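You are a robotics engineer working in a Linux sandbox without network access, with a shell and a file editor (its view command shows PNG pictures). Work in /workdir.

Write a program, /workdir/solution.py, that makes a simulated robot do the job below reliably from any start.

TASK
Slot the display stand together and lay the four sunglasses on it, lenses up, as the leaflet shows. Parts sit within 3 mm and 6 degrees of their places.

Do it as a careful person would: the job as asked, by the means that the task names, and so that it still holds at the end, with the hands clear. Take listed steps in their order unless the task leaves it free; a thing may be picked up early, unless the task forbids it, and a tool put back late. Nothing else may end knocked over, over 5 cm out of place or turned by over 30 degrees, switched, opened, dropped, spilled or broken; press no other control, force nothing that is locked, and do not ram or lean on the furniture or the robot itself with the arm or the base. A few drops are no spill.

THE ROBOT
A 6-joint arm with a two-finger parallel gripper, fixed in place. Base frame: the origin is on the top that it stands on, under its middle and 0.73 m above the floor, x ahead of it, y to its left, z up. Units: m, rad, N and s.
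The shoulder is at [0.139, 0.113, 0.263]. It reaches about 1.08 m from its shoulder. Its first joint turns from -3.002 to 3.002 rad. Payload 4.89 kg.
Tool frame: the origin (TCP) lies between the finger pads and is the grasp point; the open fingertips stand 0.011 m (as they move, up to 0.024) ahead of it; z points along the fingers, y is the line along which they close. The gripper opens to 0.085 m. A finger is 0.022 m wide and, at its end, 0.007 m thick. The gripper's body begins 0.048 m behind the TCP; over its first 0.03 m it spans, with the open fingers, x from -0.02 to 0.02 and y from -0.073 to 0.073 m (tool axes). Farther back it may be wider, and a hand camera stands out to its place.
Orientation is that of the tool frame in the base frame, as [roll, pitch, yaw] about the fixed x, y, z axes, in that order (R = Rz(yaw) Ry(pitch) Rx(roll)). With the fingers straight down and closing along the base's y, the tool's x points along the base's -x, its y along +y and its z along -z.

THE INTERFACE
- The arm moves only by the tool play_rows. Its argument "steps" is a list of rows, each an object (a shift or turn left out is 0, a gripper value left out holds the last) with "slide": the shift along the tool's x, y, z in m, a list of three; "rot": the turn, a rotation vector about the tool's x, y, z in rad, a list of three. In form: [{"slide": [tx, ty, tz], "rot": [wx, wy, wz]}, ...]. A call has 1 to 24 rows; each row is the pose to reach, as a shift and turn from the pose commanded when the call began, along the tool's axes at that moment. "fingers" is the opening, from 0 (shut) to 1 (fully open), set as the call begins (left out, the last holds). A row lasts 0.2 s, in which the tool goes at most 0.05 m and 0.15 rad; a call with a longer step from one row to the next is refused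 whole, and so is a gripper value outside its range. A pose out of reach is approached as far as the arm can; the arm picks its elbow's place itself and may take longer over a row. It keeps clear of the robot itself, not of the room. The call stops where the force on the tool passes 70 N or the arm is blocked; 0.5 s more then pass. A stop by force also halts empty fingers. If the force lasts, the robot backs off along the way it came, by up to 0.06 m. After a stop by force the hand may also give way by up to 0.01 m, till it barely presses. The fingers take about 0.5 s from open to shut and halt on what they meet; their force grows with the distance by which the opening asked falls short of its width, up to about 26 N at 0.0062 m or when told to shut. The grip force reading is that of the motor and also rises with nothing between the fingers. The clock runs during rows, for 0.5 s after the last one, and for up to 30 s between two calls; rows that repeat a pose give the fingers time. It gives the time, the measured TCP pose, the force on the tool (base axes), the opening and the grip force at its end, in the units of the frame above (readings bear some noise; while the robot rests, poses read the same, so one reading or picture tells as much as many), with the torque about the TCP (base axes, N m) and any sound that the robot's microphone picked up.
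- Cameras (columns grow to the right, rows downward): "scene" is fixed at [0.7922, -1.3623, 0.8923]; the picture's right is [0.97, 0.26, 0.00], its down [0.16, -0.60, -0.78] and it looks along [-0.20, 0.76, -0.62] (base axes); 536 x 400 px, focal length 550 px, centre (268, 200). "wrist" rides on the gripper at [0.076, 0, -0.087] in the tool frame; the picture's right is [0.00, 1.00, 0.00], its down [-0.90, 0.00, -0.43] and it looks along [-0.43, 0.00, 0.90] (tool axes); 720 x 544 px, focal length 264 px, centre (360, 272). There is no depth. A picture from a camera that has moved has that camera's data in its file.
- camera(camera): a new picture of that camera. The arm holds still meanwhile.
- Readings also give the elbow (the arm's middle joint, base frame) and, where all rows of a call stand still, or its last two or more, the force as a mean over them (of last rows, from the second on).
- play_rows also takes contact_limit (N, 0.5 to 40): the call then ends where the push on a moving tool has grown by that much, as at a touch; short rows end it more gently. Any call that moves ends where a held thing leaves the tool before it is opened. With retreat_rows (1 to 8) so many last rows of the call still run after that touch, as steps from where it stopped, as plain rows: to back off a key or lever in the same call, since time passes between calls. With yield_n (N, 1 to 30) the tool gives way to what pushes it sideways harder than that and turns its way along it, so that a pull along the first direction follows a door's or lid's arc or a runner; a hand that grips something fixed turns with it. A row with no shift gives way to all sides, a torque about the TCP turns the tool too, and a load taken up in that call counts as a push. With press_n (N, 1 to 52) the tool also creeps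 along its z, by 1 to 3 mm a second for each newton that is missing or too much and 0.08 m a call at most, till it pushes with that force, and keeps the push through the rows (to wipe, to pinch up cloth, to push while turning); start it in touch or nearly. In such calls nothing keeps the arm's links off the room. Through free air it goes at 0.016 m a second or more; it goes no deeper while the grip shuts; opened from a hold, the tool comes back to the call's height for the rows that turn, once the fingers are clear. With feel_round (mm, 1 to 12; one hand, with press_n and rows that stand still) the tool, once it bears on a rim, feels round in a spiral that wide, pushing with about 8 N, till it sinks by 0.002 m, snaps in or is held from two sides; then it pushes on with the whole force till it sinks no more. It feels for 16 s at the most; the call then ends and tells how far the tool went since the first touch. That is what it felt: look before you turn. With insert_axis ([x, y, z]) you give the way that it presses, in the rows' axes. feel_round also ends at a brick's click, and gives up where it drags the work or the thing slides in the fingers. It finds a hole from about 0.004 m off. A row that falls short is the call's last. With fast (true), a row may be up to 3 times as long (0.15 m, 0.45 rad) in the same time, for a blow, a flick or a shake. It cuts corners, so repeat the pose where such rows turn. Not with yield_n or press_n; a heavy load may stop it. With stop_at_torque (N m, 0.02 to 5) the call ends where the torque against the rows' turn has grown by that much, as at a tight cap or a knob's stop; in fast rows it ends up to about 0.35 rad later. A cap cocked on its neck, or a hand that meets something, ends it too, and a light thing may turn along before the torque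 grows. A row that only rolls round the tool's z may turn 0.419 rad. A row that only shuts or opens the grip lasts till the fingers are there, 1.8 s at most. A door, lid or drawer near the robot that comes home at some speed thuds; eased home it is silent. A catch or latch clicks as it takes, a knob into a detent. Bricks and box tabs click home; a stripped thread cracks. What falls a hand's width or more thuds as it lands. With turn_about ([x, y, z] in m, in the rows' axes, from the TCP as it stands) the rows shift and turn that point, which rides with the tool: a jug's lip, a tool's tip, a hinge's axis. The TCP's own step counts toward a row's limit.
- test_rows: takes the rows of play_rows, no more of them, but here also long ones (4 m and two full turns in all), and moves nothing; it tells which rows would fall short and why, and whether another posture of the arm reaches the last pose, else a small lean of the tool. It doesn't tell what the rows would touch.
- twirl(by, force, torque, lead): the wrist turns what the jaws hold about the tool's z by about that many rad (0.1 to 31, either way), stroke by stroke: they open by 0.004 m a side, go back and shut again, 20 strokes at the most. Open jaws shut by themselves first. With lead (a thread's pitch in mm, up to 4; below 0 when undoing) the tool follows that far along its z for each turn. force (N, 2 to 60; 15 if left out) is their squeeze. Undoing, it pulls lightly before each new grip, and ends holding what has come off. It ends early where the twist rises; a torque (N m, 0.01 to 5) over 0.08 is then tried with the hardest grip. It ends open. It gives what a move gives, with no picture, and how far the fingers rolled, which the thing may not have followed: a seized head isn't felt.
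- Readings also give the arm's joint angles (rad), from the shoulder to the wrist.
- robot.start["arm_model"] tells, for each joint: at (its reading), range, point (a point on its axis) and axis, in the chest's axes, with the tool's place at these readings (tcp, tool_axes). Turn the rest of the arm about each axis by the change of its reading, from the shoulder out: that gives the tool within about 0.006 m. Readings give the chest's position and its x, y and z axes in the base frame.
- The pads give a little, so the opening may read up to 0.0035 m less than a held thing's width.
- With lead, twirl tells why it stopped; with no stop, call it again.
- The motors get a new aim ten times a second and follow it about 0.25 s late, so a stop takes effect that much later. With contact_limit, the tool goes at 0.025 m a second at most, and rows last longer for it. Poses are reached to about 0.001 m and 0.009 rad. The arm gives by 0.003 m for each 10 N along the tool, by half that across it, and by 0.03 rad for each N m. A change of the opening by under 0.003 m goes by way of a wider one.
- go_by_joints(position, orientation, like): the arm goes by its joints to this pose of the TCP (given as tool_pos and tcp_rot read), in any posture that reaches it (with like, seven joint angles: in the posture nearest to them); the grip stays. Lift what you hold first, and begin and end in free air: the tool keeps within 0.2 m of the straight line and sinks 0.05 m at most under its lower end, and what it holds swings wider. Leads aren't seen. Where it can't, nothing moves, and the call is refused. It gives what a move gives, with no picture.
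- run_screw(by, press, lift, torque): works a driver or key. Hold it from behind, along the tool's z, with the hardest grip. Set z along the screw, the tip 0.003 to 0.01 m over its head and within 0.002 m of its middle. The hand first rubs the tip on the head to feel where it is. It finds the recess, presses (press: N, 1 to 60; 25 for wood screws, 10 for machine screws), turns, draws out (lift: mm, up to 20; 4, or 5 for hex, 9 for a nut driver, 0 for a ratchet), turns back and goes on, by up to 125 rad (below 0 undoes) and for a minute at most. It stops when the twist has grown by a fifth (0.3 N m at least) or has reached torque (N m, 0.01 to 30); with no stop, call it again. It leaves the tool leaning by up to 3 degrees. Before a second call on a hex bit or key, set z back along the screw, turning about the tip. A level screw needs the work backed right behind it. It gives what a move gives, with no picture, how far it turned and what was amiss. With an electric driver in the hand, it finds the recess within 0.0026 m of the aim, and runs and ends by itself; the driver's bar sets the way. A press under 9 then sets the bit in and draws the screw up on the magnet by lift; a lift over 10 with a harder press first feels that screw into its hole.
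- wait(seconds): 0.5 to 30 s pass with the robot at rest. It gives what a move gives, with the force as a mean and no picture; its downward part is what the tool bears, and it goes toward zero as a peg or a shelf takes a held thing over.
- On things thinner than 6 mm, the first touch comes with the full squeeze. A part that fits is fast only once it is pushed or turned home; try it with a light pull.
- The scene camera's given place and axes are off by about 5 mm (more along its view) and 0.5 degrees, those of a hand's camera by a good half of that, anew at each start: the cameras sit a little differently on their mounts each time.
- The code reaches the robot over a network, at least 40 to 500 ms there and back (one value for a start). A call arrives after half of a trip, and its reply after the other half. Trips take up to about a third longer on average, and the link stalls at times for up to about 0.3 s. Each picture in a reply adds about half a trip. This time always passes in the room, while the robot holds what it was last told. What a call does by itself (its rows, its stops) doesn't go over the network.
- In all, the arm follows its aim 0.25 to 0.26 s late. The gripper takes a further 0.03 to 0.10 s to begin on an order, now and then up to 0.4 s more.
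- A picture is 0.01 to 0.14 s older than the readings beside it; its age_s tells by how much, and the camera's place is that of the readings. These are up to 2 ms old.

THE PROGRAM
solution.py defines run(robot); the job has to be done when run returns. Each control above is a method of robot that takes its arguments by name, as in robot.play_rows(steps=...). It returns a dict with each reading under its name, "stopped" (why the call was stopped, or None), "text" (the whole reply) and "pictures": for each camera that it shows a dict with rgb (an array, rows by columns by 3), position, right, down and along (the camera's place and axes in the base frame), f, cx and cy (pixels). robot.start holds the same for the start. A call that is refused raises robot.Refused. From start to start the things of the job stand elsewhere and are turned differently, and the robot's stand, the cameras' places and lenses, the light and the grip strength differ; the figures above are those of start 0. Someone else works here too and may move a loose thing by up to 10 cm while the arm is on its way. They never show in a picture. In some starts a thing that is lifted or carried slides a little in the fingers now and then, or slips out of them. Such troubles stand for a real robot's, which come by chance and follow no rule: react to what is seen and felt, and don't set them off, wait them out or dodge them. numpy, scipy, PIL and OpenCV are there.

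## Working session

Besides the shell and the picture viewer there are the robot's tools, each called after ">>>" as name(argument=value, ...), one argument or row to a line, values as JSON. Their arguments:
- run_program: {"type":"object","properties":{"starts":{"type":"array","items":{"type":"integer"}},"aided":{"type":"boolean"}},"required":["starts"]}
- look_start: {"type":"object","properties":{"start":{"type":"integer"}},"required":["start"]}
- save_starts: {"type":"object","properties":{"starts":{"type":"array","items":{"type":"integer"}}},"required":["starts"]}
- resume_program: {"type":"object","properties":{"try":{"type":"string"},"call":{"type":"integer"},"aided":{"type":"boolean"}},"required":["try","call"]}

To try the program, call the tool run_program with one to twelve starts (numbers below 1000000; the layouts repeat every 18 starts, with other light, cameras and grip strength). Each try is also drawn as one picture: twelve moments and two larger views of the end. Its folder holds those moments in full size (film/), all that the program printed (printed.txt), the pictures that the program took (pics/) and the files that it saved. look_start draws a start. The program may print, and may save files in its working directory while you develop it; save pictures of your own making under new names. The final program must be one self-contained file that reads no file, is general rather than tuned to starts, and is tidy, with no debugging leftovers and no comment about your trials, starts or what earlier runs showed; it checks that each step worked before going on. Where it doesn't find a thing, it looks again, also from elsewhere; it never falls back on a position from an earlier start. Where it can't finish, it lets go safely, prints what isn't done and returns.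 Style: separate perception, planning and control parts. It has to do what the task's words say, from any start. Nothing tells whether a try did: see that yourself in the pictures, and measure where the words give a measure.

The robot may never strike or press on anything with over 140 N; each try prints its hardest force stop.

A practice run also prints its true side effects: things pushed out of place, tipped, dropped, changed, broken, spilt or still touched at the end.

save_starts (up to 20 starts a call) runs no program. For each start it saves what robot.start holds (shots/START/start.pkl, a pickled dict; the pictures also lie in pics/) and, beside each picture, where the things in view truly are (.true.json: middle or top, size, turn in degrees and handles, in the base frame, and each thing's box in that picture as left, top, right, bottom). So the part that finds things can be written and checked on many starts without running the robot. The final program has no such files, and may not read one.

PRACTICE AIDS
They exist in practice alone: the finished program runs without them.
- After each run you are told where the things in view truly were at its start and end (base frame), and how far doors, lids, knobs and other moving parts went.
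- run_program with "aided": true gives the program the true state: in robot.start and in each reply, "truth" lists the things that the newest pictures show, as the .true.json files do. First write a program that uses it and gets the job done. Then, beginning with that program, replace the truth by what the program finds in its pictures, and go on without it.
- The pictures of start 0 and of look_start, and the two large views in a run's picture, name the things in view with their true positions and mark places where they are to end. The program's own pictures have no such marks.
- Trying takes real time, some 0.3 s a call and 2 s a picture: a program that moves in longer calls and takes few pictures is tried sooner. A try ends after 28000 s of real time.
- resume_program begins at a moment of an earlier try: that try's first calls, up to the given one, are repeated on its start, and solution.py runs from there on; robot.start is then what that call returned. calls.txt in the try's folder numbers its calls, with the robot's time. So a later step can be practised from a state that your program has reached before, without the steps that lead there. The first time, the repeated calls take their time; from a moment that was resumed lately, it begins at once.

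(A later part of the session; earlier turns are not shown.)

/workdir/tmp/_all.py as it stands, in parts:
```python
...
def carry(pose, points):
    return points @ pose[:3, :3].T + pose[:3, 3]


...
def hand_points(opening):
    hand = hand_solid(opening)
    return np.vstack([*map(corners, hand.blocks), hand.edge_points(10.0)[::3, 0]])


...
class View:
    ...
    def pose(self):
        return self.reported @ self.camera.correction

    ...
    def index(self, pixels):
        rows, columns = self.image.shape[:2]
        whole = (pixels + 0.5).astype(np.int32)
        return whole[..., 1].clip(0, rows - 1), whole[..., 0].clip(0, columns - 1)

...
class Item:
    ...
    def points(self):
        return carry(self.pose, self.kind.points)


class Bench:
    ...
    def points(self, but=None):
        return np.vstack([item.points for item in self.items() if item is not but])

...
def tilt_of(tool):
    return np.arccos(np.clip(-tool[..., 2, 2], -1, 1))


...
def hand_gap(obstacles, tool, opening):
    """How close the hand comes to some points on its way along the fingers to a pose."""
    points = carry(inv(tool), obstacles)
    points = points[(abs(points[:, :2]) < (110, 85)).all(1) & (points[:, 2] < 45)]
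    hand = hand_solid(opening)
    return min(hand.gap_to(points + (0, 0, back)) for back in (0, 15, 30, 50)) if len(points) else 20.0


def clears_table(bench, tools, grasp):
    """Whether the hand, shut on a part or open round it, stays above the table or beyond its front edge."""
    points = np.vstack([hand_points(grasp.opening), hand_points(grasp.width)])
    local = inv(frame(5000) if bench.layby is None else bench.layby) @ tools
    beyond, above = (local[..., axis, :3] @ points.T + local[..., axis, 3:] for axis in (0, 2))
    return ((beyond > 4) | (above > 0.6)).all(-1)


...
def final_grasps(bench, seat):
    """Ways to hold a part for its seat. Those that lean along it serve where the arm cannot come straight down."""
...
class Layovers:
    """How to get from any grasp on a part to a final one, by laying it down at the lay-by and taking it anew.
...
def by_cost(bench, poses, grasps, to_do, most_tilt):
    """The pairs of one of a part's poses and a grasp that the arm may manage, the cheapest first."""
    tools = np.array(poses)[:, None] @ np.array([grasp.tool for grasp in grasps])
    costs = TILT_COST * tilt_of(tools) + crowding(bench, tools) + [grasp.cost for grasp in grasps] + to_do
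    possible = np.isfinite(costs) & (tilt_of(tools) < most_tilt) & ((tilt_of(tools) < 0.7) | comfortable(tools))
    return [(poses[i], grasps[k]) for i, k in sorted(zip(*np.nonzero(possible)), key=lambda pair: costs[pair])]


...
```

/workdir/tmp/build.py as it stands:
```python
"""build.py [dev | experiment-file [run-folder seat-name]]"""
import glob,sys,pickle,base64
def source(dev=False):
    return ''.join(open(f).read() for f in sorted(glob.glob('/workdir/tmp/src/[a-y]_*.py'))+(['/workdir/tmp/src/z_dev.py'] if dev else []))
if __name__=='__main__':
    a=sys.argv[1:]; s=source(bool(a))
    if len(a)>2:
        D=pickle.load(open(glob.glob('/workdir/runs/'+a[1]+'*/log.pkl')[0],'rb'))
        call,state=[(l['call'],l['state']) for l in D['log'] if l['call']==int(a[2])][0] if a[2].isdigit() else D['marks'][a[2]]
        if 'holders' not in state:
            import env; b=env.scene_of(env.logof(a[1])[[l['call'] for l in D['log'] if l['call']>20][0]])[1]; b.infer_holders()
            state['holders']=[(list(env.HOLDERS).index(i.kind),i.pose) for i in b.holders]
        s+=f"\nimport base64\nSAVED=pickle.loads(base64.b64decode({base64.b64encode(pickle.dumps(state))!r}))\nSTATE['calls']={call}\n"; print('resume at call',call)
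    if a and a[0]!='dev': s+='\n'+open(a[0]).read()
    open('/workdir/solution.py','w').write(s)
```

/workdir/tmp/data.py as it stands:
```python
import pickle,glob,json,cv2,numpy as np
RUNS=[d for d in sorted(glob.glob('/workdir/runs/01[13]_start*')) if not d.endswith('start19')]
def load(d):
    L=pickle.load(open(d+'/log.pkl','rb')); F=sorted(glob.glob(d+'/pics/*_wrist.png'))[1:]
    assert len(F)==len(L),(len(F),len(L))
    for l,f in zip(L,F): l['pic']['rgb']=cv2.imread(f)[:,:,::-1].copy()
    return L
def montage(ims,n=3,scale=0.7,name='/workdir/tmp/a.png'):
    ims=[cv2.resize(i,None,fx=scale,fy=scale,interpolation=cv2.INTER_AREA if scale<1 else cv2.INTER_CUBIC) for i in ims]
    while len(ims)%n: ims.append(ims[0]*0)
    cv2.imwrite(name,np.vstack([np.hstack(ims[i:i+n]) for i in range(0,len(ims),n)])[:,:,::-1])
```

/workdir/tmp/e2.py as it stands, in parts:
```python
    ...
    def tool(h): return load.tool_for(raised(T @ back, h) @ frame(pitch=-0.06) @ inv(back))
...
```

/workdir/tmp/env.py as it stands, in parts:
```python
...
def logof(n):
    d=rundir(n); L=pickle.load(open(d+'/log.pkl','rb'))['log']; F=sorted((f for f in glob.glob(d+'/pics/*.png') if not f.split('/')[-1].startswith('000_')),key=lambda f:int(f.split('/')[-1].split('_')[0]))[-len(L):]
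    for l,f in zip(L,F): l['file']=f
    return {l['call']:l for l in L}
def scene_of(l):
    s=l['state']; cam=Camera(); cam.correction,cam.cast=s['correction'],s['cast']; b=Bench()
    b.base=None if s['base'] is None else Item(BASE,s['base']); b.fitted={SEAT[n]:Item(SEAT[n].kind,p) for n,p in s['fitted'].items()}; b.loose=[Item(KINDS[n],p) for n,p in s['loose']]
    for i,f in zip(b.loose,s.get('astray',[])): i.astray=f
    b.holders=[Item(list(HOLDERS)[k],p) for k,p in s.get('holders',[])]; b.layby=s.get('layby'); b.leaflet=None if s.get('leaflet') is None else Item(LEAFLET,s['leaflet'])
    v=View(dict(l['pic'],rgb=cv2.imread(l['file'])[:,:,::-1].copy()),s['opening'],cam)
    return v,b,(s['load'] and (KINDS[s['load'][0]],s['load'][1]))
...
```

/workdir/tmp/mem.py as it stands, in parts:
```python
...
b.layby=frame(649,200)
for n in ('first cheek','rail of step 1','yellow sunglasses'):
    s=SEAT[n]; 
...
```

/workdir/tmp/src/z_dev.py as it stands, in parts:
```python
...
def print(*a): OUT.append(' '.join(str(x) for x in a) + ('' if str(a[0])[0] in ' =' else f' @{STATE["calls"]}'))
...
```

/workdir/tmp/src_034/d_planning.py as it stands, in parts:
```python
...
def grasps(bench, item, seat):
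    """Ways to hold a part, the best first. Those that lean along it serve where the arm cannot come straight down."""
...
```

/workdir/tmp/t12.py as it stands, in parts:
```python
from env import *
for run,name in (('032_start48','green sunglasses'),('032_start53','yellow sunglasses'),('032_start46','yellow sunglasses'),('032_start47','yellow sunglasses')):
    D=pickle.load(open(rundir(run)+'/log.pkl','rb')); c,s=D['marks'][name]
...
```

View /workdir/tmp/a.png

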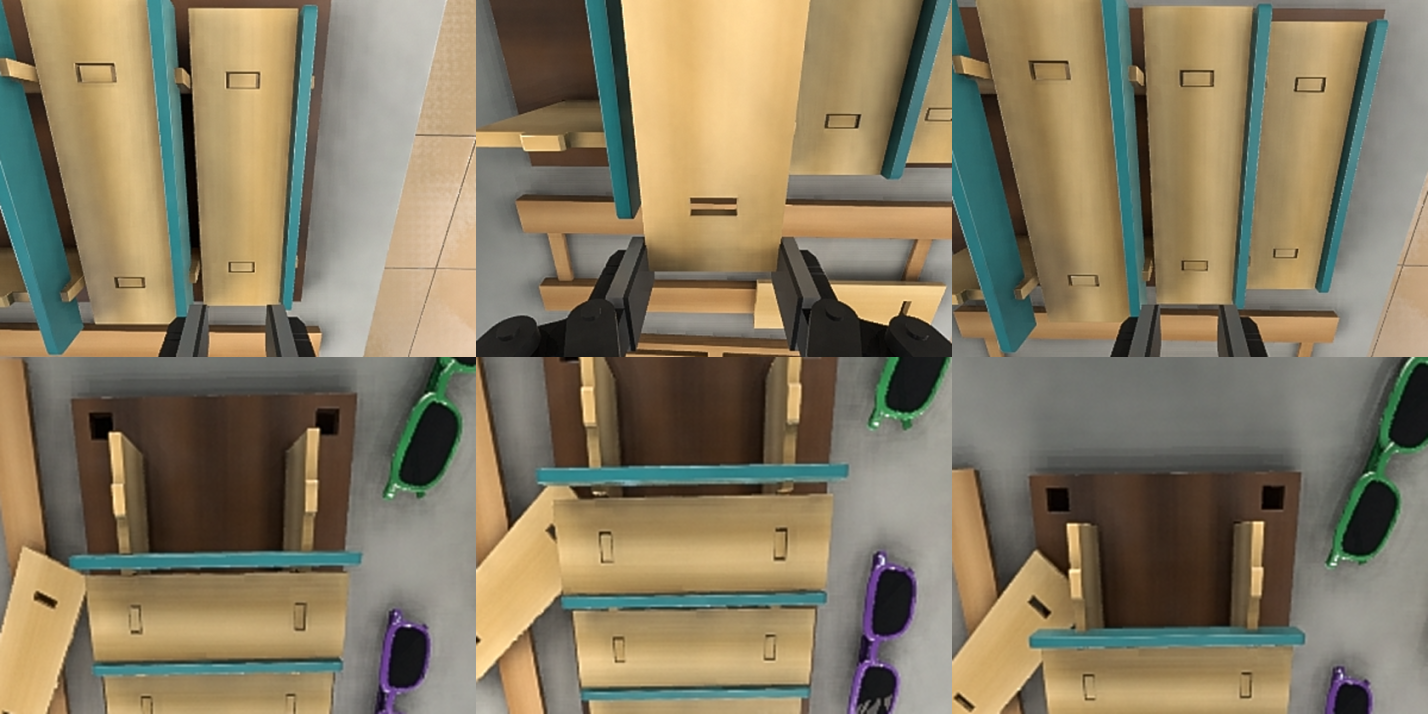

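```bash
cd /workdir/tmp; cat > t89.py <<'E'
from env import *
for run,c,name in (('052_start89',574,'green sunglasses'),('052_start87',604,'yellow sunglasses'),('052_start89',530,'green sunglasses')):
    L=logof(run); l=L[c]; nxt=L[min(k for k in L if k>c)]; v,b,h=scene_of(l if c==530 else nxt); seat=SEAT[name]
    if b.layby is None: b.layby=scene_of(nxt)[1].layby
    it=[i for i in b.loose if i.kind is seat.kind][0]; print(run,it.middle,it.pose[2,:3],it.points[:,2].min())
    t=time.time(); lo=Layovers(b,seat.kind,final_grasps(b,seat)); print(len(lo.grasps),np.isfinite(lo.to_do).sum(),time.time()-t)
    O=by_cost(b,[it.pose],lo.grasps,lo.to_do,0.7); O2=by_cost(b,[it.pose],lo.grasps,0,0.7); print(len(O),len(O2))
    for p,g in O2[:8]: T=p@g.tool; print('  ',g.tool[:3,3],100*g.tool[:3,2],round(tilt_of(T),2),round(lo.to_do[lo.grasps.index(g)],2),clears_table(b,T,g),round(carry(T,hand_points(g.width))[:,2].min(),1),round(hand_gap(b.points(it),T,g.opening),1))
E
python3 t89.py
```

```text
052_start89 [ 369.61 -288.45   12.49] [ 0.06  0.04 -1.  ] 1.1250064077179296
477 313 3.2206432819366455
0 80
   [33.79 -0.3   7.74] [-7.49  0.   99.72] 0.05 inf False -7.5 -24.2
   [33.79 -0.3   7.74] [-7.49  0.   99.72] 0.05 inf False -7.5 -24.2
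   [-32.62  -0.3    2.75] [-7.49  0.   99.72] 0.05 inf False -6.8 -5.8
   [-32.62  -0.3    2.75] [-7.49  0.   99.72] 0.05 inf False -6.8 -5.8
   [34.16 -0.3   2.75] [-7.49  0.   99.72] 0.05 inf False -2.5 -24.2
   [34.16 -0.3   2.75] [-7.49  0.   99.72] 0.05 inf False -2.5 -24.2
   [-32.25  -0.3   -2.24] [-7.49  0.   99.72] 0.05 inf False -1.8 -5.8
   [-32.25  -0.3   -2.24] [-7.49  0.   99.72] 0.05 inf False -1.8 -5.8
052_start87 [ 227.34 -222.48   14.31] [ 0.08  0.01 -1.  ] 3.835391505394739
372 212 3.157705783843994
0 80
   [33.79 -0.3   7.74] [-7.49  0.   99.72] 0.01 inf False -4.3 22.2
   [33.79 -0.3   7.74] [-7.49  0.   99.72] 0.01 inf False -4.3 22.2
   [-32.62  -0.3    2.75] [-7.49  0.   99.72] 0.01 inf False -4.6 40.8
   [-32.62  -0.3    2.75] [-7.49  0.   99.72] 0.01 inf False -4.6 7.2
   [34.16 -0.3   2.75] [-7.49  0.   99.72] 0.01 inf True 0.7 22.8
   [34.16 -0.3   2.75] [-7.49  0.   99.72] 0.01 inf True 0.7 22.8
   [-32.25  -0.3   -2.24] [-7.49  0.   99.72] 0.01 inf False 0.4 40.8
   [-32.25  -0.3   -2.24] [-7.49  0.   99.72] 0.01 inf False 0.4 7.1
052_start89 [ 451.4  -380.17  104.29] [0.03 0.96 0.29] 87.5416128761553
475 311 2.4944934844970703
0 0
```

```bash
cd /workdir/runs; grep -h "grasp True 50" 04[67]*/trace.txt 052*/trace.txt 034*/trace.txt | sed 's/.*room \([-0-9.]*\).*/\1/' | sort -n | head -12 | tr '\n' ' '; echo; grep -h "grasp True 35" 04[67]*/trace.txt 052*/trace.txt | sed 's/.*cost \([-0-9.]*\) room \([-0-9.]*\).*/\2(\1)/' | sort -n | head -20| tr '\n' ' '; grep -v "^    \(refine\|search\|length\)" 052_start89/trace.txt | grep -A12 "== yellow" | head -20; grep -c "^    test" 052*/trace.txt
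```

```text
-0.8 -0.4 0.7 2.8 4.1 4.3 4.4 4.8 5.2 5.3 5.4 5.4 
0.7(0.0) 1.3(0.0) 1.7(0.0) 3.1(0.0) 3.2(0.0) 3.5(0.0) 3.5(0.0) 3.5(0.0) 3.6(0.0) 3.9(0.0) 4.1(0.0) 4.2(0.0) 4.9(0.0) 5.3(0.0) 5.8(0.0) 7.0(0.0) 7.8(0.0) 8.4(0.0) 8.9(0.0) 9.5(2.55) == yellow sunglasses call 670 clock 1589.7 cpu 301
    grasp True 35 [33.  4. 32.] [  0. -33. -94.] cost 0.0 room 7.0 at [ 375.4 -212.2   10.2] tilt 0.34
    fingers 0 34.2 [-0.2 -0.1  1.2]
    peck 687 1 [-0.   0.1  2.2  2.3  0.8 -0.3] [ 0.9 -0.3  1.7]
    fingers 39 38.8 [ 0.6  0.2 -0.6]
  placed yellow sunglasses True [  0.4  -0.4   0.  -31.8  -1.2  -7.4]
== sign call 691 clock 1639.4 cpu 307
  placed sign True [ 0.2  0.3 -0.  -2.7 -0.   0.3]
== white sunglasses call 694 clock 1644.3 cpu 308
  placed white sunglasses True [  0.3  -0.4   0.  -35.   -2.8 -11.4]
== green sunglasses call 697 clock 1650.8 cpu 309
  examine 705 True [ 369.5 -288.3   13.7] [-96.8 -24.2   7. ] [ -6.7  -2.  -99.8]
    no grasp [ 369.5 -288.3   13.7]
052_start84/trace.txt:0
052_start85/trace.txt:4
052_start86/trace.txt:0
052_start87/trace.txt:8
052_start88/trace.txt:14
052_start89/trace.txt:2
```

```bash
cd /workdir/tmp; wc -l src/*.py; cat src/a_geometry.py
```

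```text
   359 src/a_geometry.py
   425 src/b_perception.py
   328 src/c_bench.py
   405 src/d_planning.py
   538 src/e_control.py
    35 src/f_job.py
   114 src/z_dev.py
  2204 total
"""Slots the display stand together and lays the four sunglasses on it.

Lengths are millimetres, angles radians, and a pose is a 4x4 matrix. The stand's own frame has its origin on the
table under the middle of the base, x towards the lowest step, y across the steps and z up.
"""
import copy
import functools
import itertools

import cv2
import numpy as np
from scipy.interpolate import CubicSpline
from scipy.spatial.transform import Rotation

inv = np.linalg.inv


# ======================================================================================================================
# Geometry
# ======================================================================================================================

def frame(x=0.0, y=0.0, z=0.0, roll=0.0, pitch=0.0, yaw=0.0):
    pose = np.eye(4)
    pose[:3, :3] = Rotation.from_euler('xyz', [roll, pitch, yaw]).as_matrix()
    pose[:3, 3] = x, y, z
    return pose


def motion(twist):
    """The pose given by a shift and a rotation vector, or one for each row of them."""
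    twist = np.asarray(twist, float)
    pose = np.tile(np.eye(4), (*twist.shape[:-1], 1, 1))
    pose[..., :3, :3] = Rotation.from_rotvec(twist[..., 3:]).as_matrix()
    pose[..., :3, 3] = twist[..., :3]
    return pose


def twist_of(pose):
    return np.r_[pose[:3, 3], Rotation.from_matrix(pose[:3, :3]).as_rotvec()]


def carry(pose, points):
    return points @ pose[:3, :3].T + pose[:3, 3]


def heading(pose):
    return np.arctan2(pose[1, 0], pose[0, 0])


def raised(pose, height):
    return frame(z=height) @ pose


def wrapped(angle, about=0.0):
    return (angle - about + np.pi) % (2 * np.pi) - np.pi + about


def distance(a, b):
    return np.linalg.norm(a[:3, 3] - b[:3, 3])


def box(x, y, z):
    """A box as its lowest and highest corner. A single number stands for a span of that size about zero."""
    return np.array([sorted(s) if np.ndim(s) else (-s / 2, s / 2) for s in (x, y, z)], float).T


def span(middle, size):
    return middle - size / 2, middle + size / 2


def pairs(x, y):
    """The four points that are mirror images of one another."""
    return list(itertools.product((x, -x), (y, -y)))


def corners(block):
    return np.array(list(itertools.product(*block.T)))


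def ticks(low, high, spacing, margin):
    margin = min(margin, 0.4 * (high - low))
    return np.linspace(low + margin, high - margin, max(2, int((high - low - 2 * margin) / spacing) + 1))


class Solid:
    """Disjoint blocks with disjoint pockets cut into them."""

    def __init__(self, blocks, pockets=()):
        self.blocks = np.array(blocks)
        self.boxes = np.array([*blocks, *pockets])
        self.signs = np.r_[np.ones(len(blocks)), -np.ones(len(pockets))]
        self.bounds = np.array([self.blocks[:, 0].min(0), self.blocks[:, 1].max(0)])

    def contains(self, points):
        points = points[:, None]
        return ((points > self.boxes[:, 0]) & (points < self.boxes[:, 1])).all(2) @ self.signs > 0

    def thickness_between(self, eye, points):
        """How much material lies on the straight way from the eye to each point."""
        rays = points - eye
        bounds = (self.boxes - eye)[None] / np.where(abs(rays) < 1e-9, 1e-9, rays)[:, None, None]
        enter, leave = bounds.min(2).max(2).clip(0, 1), bounds.max(2).min(2).clip(0, 1)
        return (leave - enter).clip(0) @ self.signs * np.linalg.norm(rays, axis=1)

    def gaps(self, points):
        """The distance of each point from the blocks, negative inside."""
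        points = points[..., None, :]
        outside = np.maximum(self.blocks[:, 0] - points, points - self.blocks[:, 1])
        return (np.linalg.norm(outside.clip(0), axis=-1) + outside.max(-1).clip(None, 0)).min(-1)

    def gap_to(self, points):
        return self.gaps(points).min()

    def edge_points(self, spacing=3.0):
        """Points on the edges as rows of (place, direction, normal of one face, normal of the other)."""
        rows, unit = [], np.eye(3)
        quadrants = list(itertools.product((-1, 1), repeat=2))
        for block, axis, (i, j) in itertools.product(self.boxes, range(3), itertools.product((0, 1), repeat=2)):
            a, b = (axis + 1) % 3, (axis + 2) % 3
            places = (ticks(*block[:, axis], spacing, 1.5)[:, None] * unit[axis]
                      + block[i, a] * unit[a] + block[j, b] * unit[b])
            filled = np.array([self.contains(places + 0.01 * (s * unit[a] + t * unit[b])) for s, t in quadrants]).T
            for place, around in zip(places, filled):
                if around.sum() == 1:
                    s, t = quadrants[around.argmax()]
                    rows.append((place, unit[axis], -s * unit[a], -t * unit[b]))
        return np.array(rows)

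    def face_points(self, spacing=8.0, margin=2.5):
        """Points on the faces as rows of (place, normal)."""
        rows = []
        for block, axis, side in itertools.product(self.blocks, range(3), (0, 1)):
            normal = np.eye(3)[axis] * (2 * side - 1)
            axes = [[block[side, k]] if k == axis else ticks(*block[:, k], spacing, margin) for k in range(3)]
            places = np.array(list(itertools.product(*axes)))
            bare = self.contains(places - 0.01 * normal) & ~self.contains(places + 0.01 * normal)
            rows += [(place, normal) for place in places[bare]]
        return np.array(rows)

    def surface(self):
        return np.vstack([self.edge_points(5.0)[:, 0], self.face_points()[:, 0]])


class Hull(Solid):
    """A solid that encloses a thing roughly, and so does not hide what lies within it."""

    def thickness_between(self, eye, points):
        return super().thickness_between(eye, points) * (self.gaps(points) > 3)


class Relief:
    """The greatest height of some points within a margin round each spot of the table."""

    CELL, CORNER, SIZE = 5, (-300, -1200), 300

    def __init__(self, points, margin, least=0):
        heights = np.full((self.SIZE, self.SIZE), least, np.float32)
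        np.maximum.at(heights, self._cells(points), points[:, 2])
        self.heights = cv2.dilate(heights, np.ones((2 * margin // self.CELL + 1,) * 2, np.uint8))

    def _cells(self, points):
        cells = ((points[..., :2] - self.CORNER) / self.CELL).astype(int).clip(0, self.SIZE - 1)
        return cells[..., 0], cells[..., 1]

    def clearances(self, points):
        return points[..., 2] - self.heights[self._cells(points)]

    def carries(self, points, slack):
        """For each of many sets of points, whether those that touch the relief lie all round their middle."""
        angles = np.arange(8) * np.pi / 4
        reach = (points - points.mean(1, keepdims=True))[..., :2] @ np.float32([np.cos(angles), np.sin(angles)])
        touching = self.clearances(points) < slack
        return ((reach > -slack) & touching[..., None]).any(1).all(1) & (points[..., 2].min(1) > -slack)


class Shape:
    """What a thing looks like: its bodies as (solid, place) pairs, its edges, and patches of known colour."""

    def __init__(self, bodies, edges, patches):
        self.bodies, self.edges, self.patches = bodies, edges, patches

    @classmethod
    def plain(cls, solid, colour):
        return cls([(solid, np.eye(4))], solid.edge_points(), {colour: solid.face_points()})

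    @classmethod
    def join(cls, shapes):
        colours = {colour for shape in shapes for colour in shape.patches}
        return cls([body for shape in shapes for body in shape.bodies], np.vstack([shape.edges for shape in shapes]),
                   {c: np.vstack([shape.patches[c] for shape in shapes if c in shape.patches]) for c in colours})

    def bodies_at(self, pose):
        return [(solid, pose @ place) for solid, place in self.bodies]

    def at(self, pose):
        def moved(rows):
            rows = rows @ pose[:3, :3].T
            rows[:, 0] += pose[:3, 3]
            return rows

        return Shape(self.bodies_at(pose), moved(self.edges),
                     {colour: moved(rows) for colour, rows in self.patches.items()})


# ======================================================================================================================
# The kit
# ======================================================================================================================

STEPS = range(4)
STEP_DEPTH, STEP_RISE, LOWEST_STEP = 63.0, 22.0, 38.0
BASE_TOP, POCKET_FLOOR = 18.0, 4.0
CHEEK_X, CHEEK_Y, POST_X, POST_Y = 10.0, 50.0, -133.1, 72.0
NOTCH_X, TAB_X = 120.5, 91.4
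GLASSES_AT_REST = frame(z=13, pitch=-0.075)


def step_top(step):
    return LOWEST_STEP + STEP_RISE * step


def base_shape():
    depth = POCKET_FLOOR, BASE_TOP
    grooves = [box(span(CHEEK_X, 257.5), span(side * CHEEK_Y, 6.8), depth) for side in (-1, 1)]
    holes = [box(span(POST_X, 14.8), span(side * POST_Y, 14.8), depth) for side in (-1, 1)]
    return Shape.plain(Solid([box(296, 180, (0, BASE_TOP))], grooves + holes), 'walnut')


def cheek_shape():
    blocks, notches = [], []
    for step in STEPS:
        back, top = STEP_DEPTH * step, step_top(step) - 57
        blocks.append(box((127.9 - back, -128 if step == 3 else 127.9 - back - STEP_DEPTH), 6, (-53, top)))
        blocks.append(box(span(TAB_X - back, 16), 6, (top, top + 5.5)))
        notches.append(box(span(NOTCH_X - back, 6.8), 6, (top - 7, top)))
    return Shape.plain(Solid(blocks, notches), 'birch')


def sign_shape():
    """The sign, as long as its rounded corners make it look from above."""
    solid = Solid([box(188.4, 4, 100)], [box(span(side * POST_Y, 14.8), 4, (-50, -41)) for side in (-1, 1)])
    faces = solid.face_points()
    beside_mirror = (abs(faces[:, 0, 0]) > 66) | (faces[:, 0, 2] > 46)
    return Shape([(solid, np.eye(4))], solid.edge_points(), {'teal': faces[beside_mirror]})


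def glasses_shape(colour):
    """Folded sunglasses at rest on the plane z = 0, lenses up: x along the frame, y from the brow to the nose."""
    lens = np.array([(11, -5), (11.5, 3.2), (15.4, 11.3), (24.8, 15.3), (38.6, 15.6), (51.8, 11.9), (56.8, 0.9),
                     (56.5, -7.5), (52.3, -11.2), (42, -12.6), (28, -12.5), (15.6, -11.3)])
    rim = np.array([(7, -6.1), (8.9, 3.9), (13.7, 13.2), (24.4, 17.5), (38.9, 17.8), (53.2, 13.7), (59.4, 1.5),
                    (60.5, -8.9), (54.2, -16.3), (42.3, -18.3), (27.7, -18.3), (13.4, -16.2)])
    temples = np.array([[(-66, -10.5, 1), (0, -9, 1), (24, -6, 1), (38, 0, 1.5), (56, 16, 2.5)],
                        [(66, -10.5, 13), (0, -8.5, 6.5), (-24, -6, 4), (-38, 0, 2.5), (-56, 16, 1.5)]])

    def both_sides(outline, at):
        x, y = CubicSpline(np.arange(13), np.vstack([outline, outline[:1]]), bc_type='periodic')(at).T
        return carry(GLASSES_AT_REST, np.vstack([np.c_[side * x, y, 7.9 - 2.5 * (x / 50) ** 2] for side in (-1, 1)]))

    def rows(places, *directions):
        return np.stack(np.broadcast_arrays(places, *directions), 1)

    around, brow, up = np.arange(0, 12, 0.25), np.arange(8.25, 11, 0.25), GLASSES_AT_REST[:3, 2]
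    places, ahead = (np.vstack([both_sides(lens, around + d), both_sides(rim, brow + d)]) for d in (0, 0.01))
    tangents = (ahead - places) / np.linalg.norm(ahead - places, axis=1, keepdims=True)
    band = both_sides((lens + rim) / 2, np.r_[around[::3], brow])
    glass = both_sides(0.7 * lens + 0.3 * lens.mean(0), around[::4])
    folded = np.vstack([np.linspace(a, b, 8) for temple in temples for a, b in itertools.pairwise(temple)])
    beside_temples = np.linalg.norm((glass[:, None] - folded)[..., :2], axis=2).min(1) > 5
    front = Hull([box(121, (-18.3, 17.7), (2, 7)), *(box(span(x, 8), (-13, -7), (-5, 4)) for x in (-64.5, 64.5))])
    back = Hull([box(133, (-13, -5), (0, 7)), *(box(span(x, 26), (-5, 17), (0, 4)) for x in (-45, 45))])
    return Shape([(front, GLASSES_AT_REST), (back, np.eye(4))], rows(places, tangents, up, -up),
                 {colour: np.vstack([rows(band + up, up), rows(np.vstack([band - 2 * up, folded]), -up)]),
                  'black': np.vstack([rows(glass, up), rows(glass[beside_temples], -up)])})


def rail_shape():
    notches = [box(span(side * CHEEK_Y, 6.8), 6, (-14, -7)) for side in (-1, 1)]
    return Shape.plain(Solid([box(156, 6, 28)], notches), 'teal')


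def board_shape():
    slots = [box(span(side * CHEEK_Y, 7), 17, 6) for side in (-1, 1)]
    return Shape.plain(Solid([box(156, 50, 6)], slots), 'birch')


def post_shape():
    return Shape.plain(Solid([box(13.6, 13.6, 145)], [box(4.8, 13.6, (54.5, 72.5))]), 'walnut')


HALF_TURNS = {'x': frame(roll=np.pi), 'y': frame(pitch=np.pi), 'z': frame(yaw=np.pi)}


class Kind:
    """A sort of thing.

    A part waits with its origin at rest_height, is held across a width along the y axis of the grip frame, and sinks
    by joint_depth when it is slotted in. It is the same after half a turn about each axis named in symmetry.
    """

    def __init__(self, name, shape, rest_height=0.0, grip=None, width=0.0, joint_depth=0.0, symmetry='',
                 in_holder=False):
        self.name, self.shape, self.rest_height = name, shape, rest_height
        self.grip, self.width, self.joint_depth, self.in_holder = grip, width, joint_depth, in_holder
        self.turns = [np.eye(4)] + [HALF_TURNS[axis] for axis in symmetry]
        self.points = np.vstack([carry(place, solid.surface()) for solid, place in shape.bodies])
        self.middle, self.size = self.points.mean(0), np.ptp(self.points, axis=0)


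BASE = Kind('base', base_shape())
CHEEK = Kind('cheek', cheek_shape(), 57, frame(-26, 0, 32), 6, 14, in_holder=True)
RAIL = Kind('rail', rail_shape(), 18, frame(z=20.5), 6, 14, 'z', in_holder=True)
BOARD = Kind('board', board_shape(), 15, frame(76, 0, 15.5), 50, 16, 'zxy')
POST = Kind('post', post_shape(), 74.5, frame(z=62, yaw=-np.pi / 2), 14, 14, 'z', in_holder=True)
SIGN = Kind('sign', sign_shape(), 54, frame(z=42), 4, 27, 'z', in_holder=True)
GLASSES = [Kind(f'{colour} sunglasses', glasses_shape(colour), 0, frame(33, -0.3, 20.5), 35, 10)
           for colour in ('white', 'green', 'purple', 'yellow')]


def holder(*blocks):
    return Kind('holder', Shape.plain(Solid(blocks), 'beech'))


# The things in which the parts come, each with the places of its parts.
HOLDERS = {
    holder(box(340, 60, (0, 12))): {RAIL: pairs(86, 18)},
    holder(*(box(340, span(y, 28), (0, 12)) for y in (-40, 40)),
           *(box(span(x, 12), 52, (0, 6)) for x in (-148, 148))): {BOARD: pairs(93, 40)},
    holder(box((-150, 191), (-46, 52), (0, 16))):
        {CHEEK: [(0, -33.5), (0, 2.5)], SIGN: [(18, 38.7)], POST: [(172.7, -28), (172.7, 28)]},
}
LEAFLET = Kind('leaflet', Shape.plain(Solid([box((-1, 0), 420, (0, 297))]), 'paper').at(frame(pitch=-np.pi / 6)))
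TABLE_RIM = Shape.plain(Solid([box((-80, 0), 500, (-0.1, 0))]), 'grey')
TABLE_RIM.edges = TABLE_RIM.edges[TABLE_RIM.edges[:, 0, 0] == 0]


class Seat:
    """Where a part belongs in the stand's frame, and the seats of the two parts that it is slotted onto."""

    def __init__(self, name, kind, place, supports=()):
        self.name, self.kind, self.place, self.supports = name, kind, place, supports


def leaflet_seats():
    """All seats, in the order of the leaflet."""
    def across(x, step, height):
        return frame(CHEEK_X + x - STEP_DEPTH * step, 0, step_top(step) + height, yaw=-np.pi / 2)

    sides = ('first', 1), ('second', -1)
    cheeks = [Seat(f'{name} cheek', CHEEK, frame(CHEEK_X, side * CHEEK_Y, 57)) for name, side in sides]
    rails = [Seat(f'rail of step {step + 1}', RAIL, across(NOTCH_X, step, 0), cheeks) for step in STEPS]
    boards = [Seat(f'board of step {step + 1}', BOARD, across(TAB_X, step, 3), cheeks) for step in STEPS]
    posts = [Seat(f'{name} post', POST, frame(POST_X, side * POST_Y, 76.5)) for name, side in sides]
    sign = Seat('sign', SIGN, frame(POST_X, 0, 172, yaw=-np.pi / 2), posts)
    glasses = [Seat(kind.name, kind, across(TAB_X, step, 6)) for step, kind in enumerate(GLASSES)]
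    return [*cheeks, *rails, *boards, *posts, sign, *glasses]


SEATS = leaflet_seats()
KINDS = list(dict.fromkeys(seat.kind for seat in SEATS))
```

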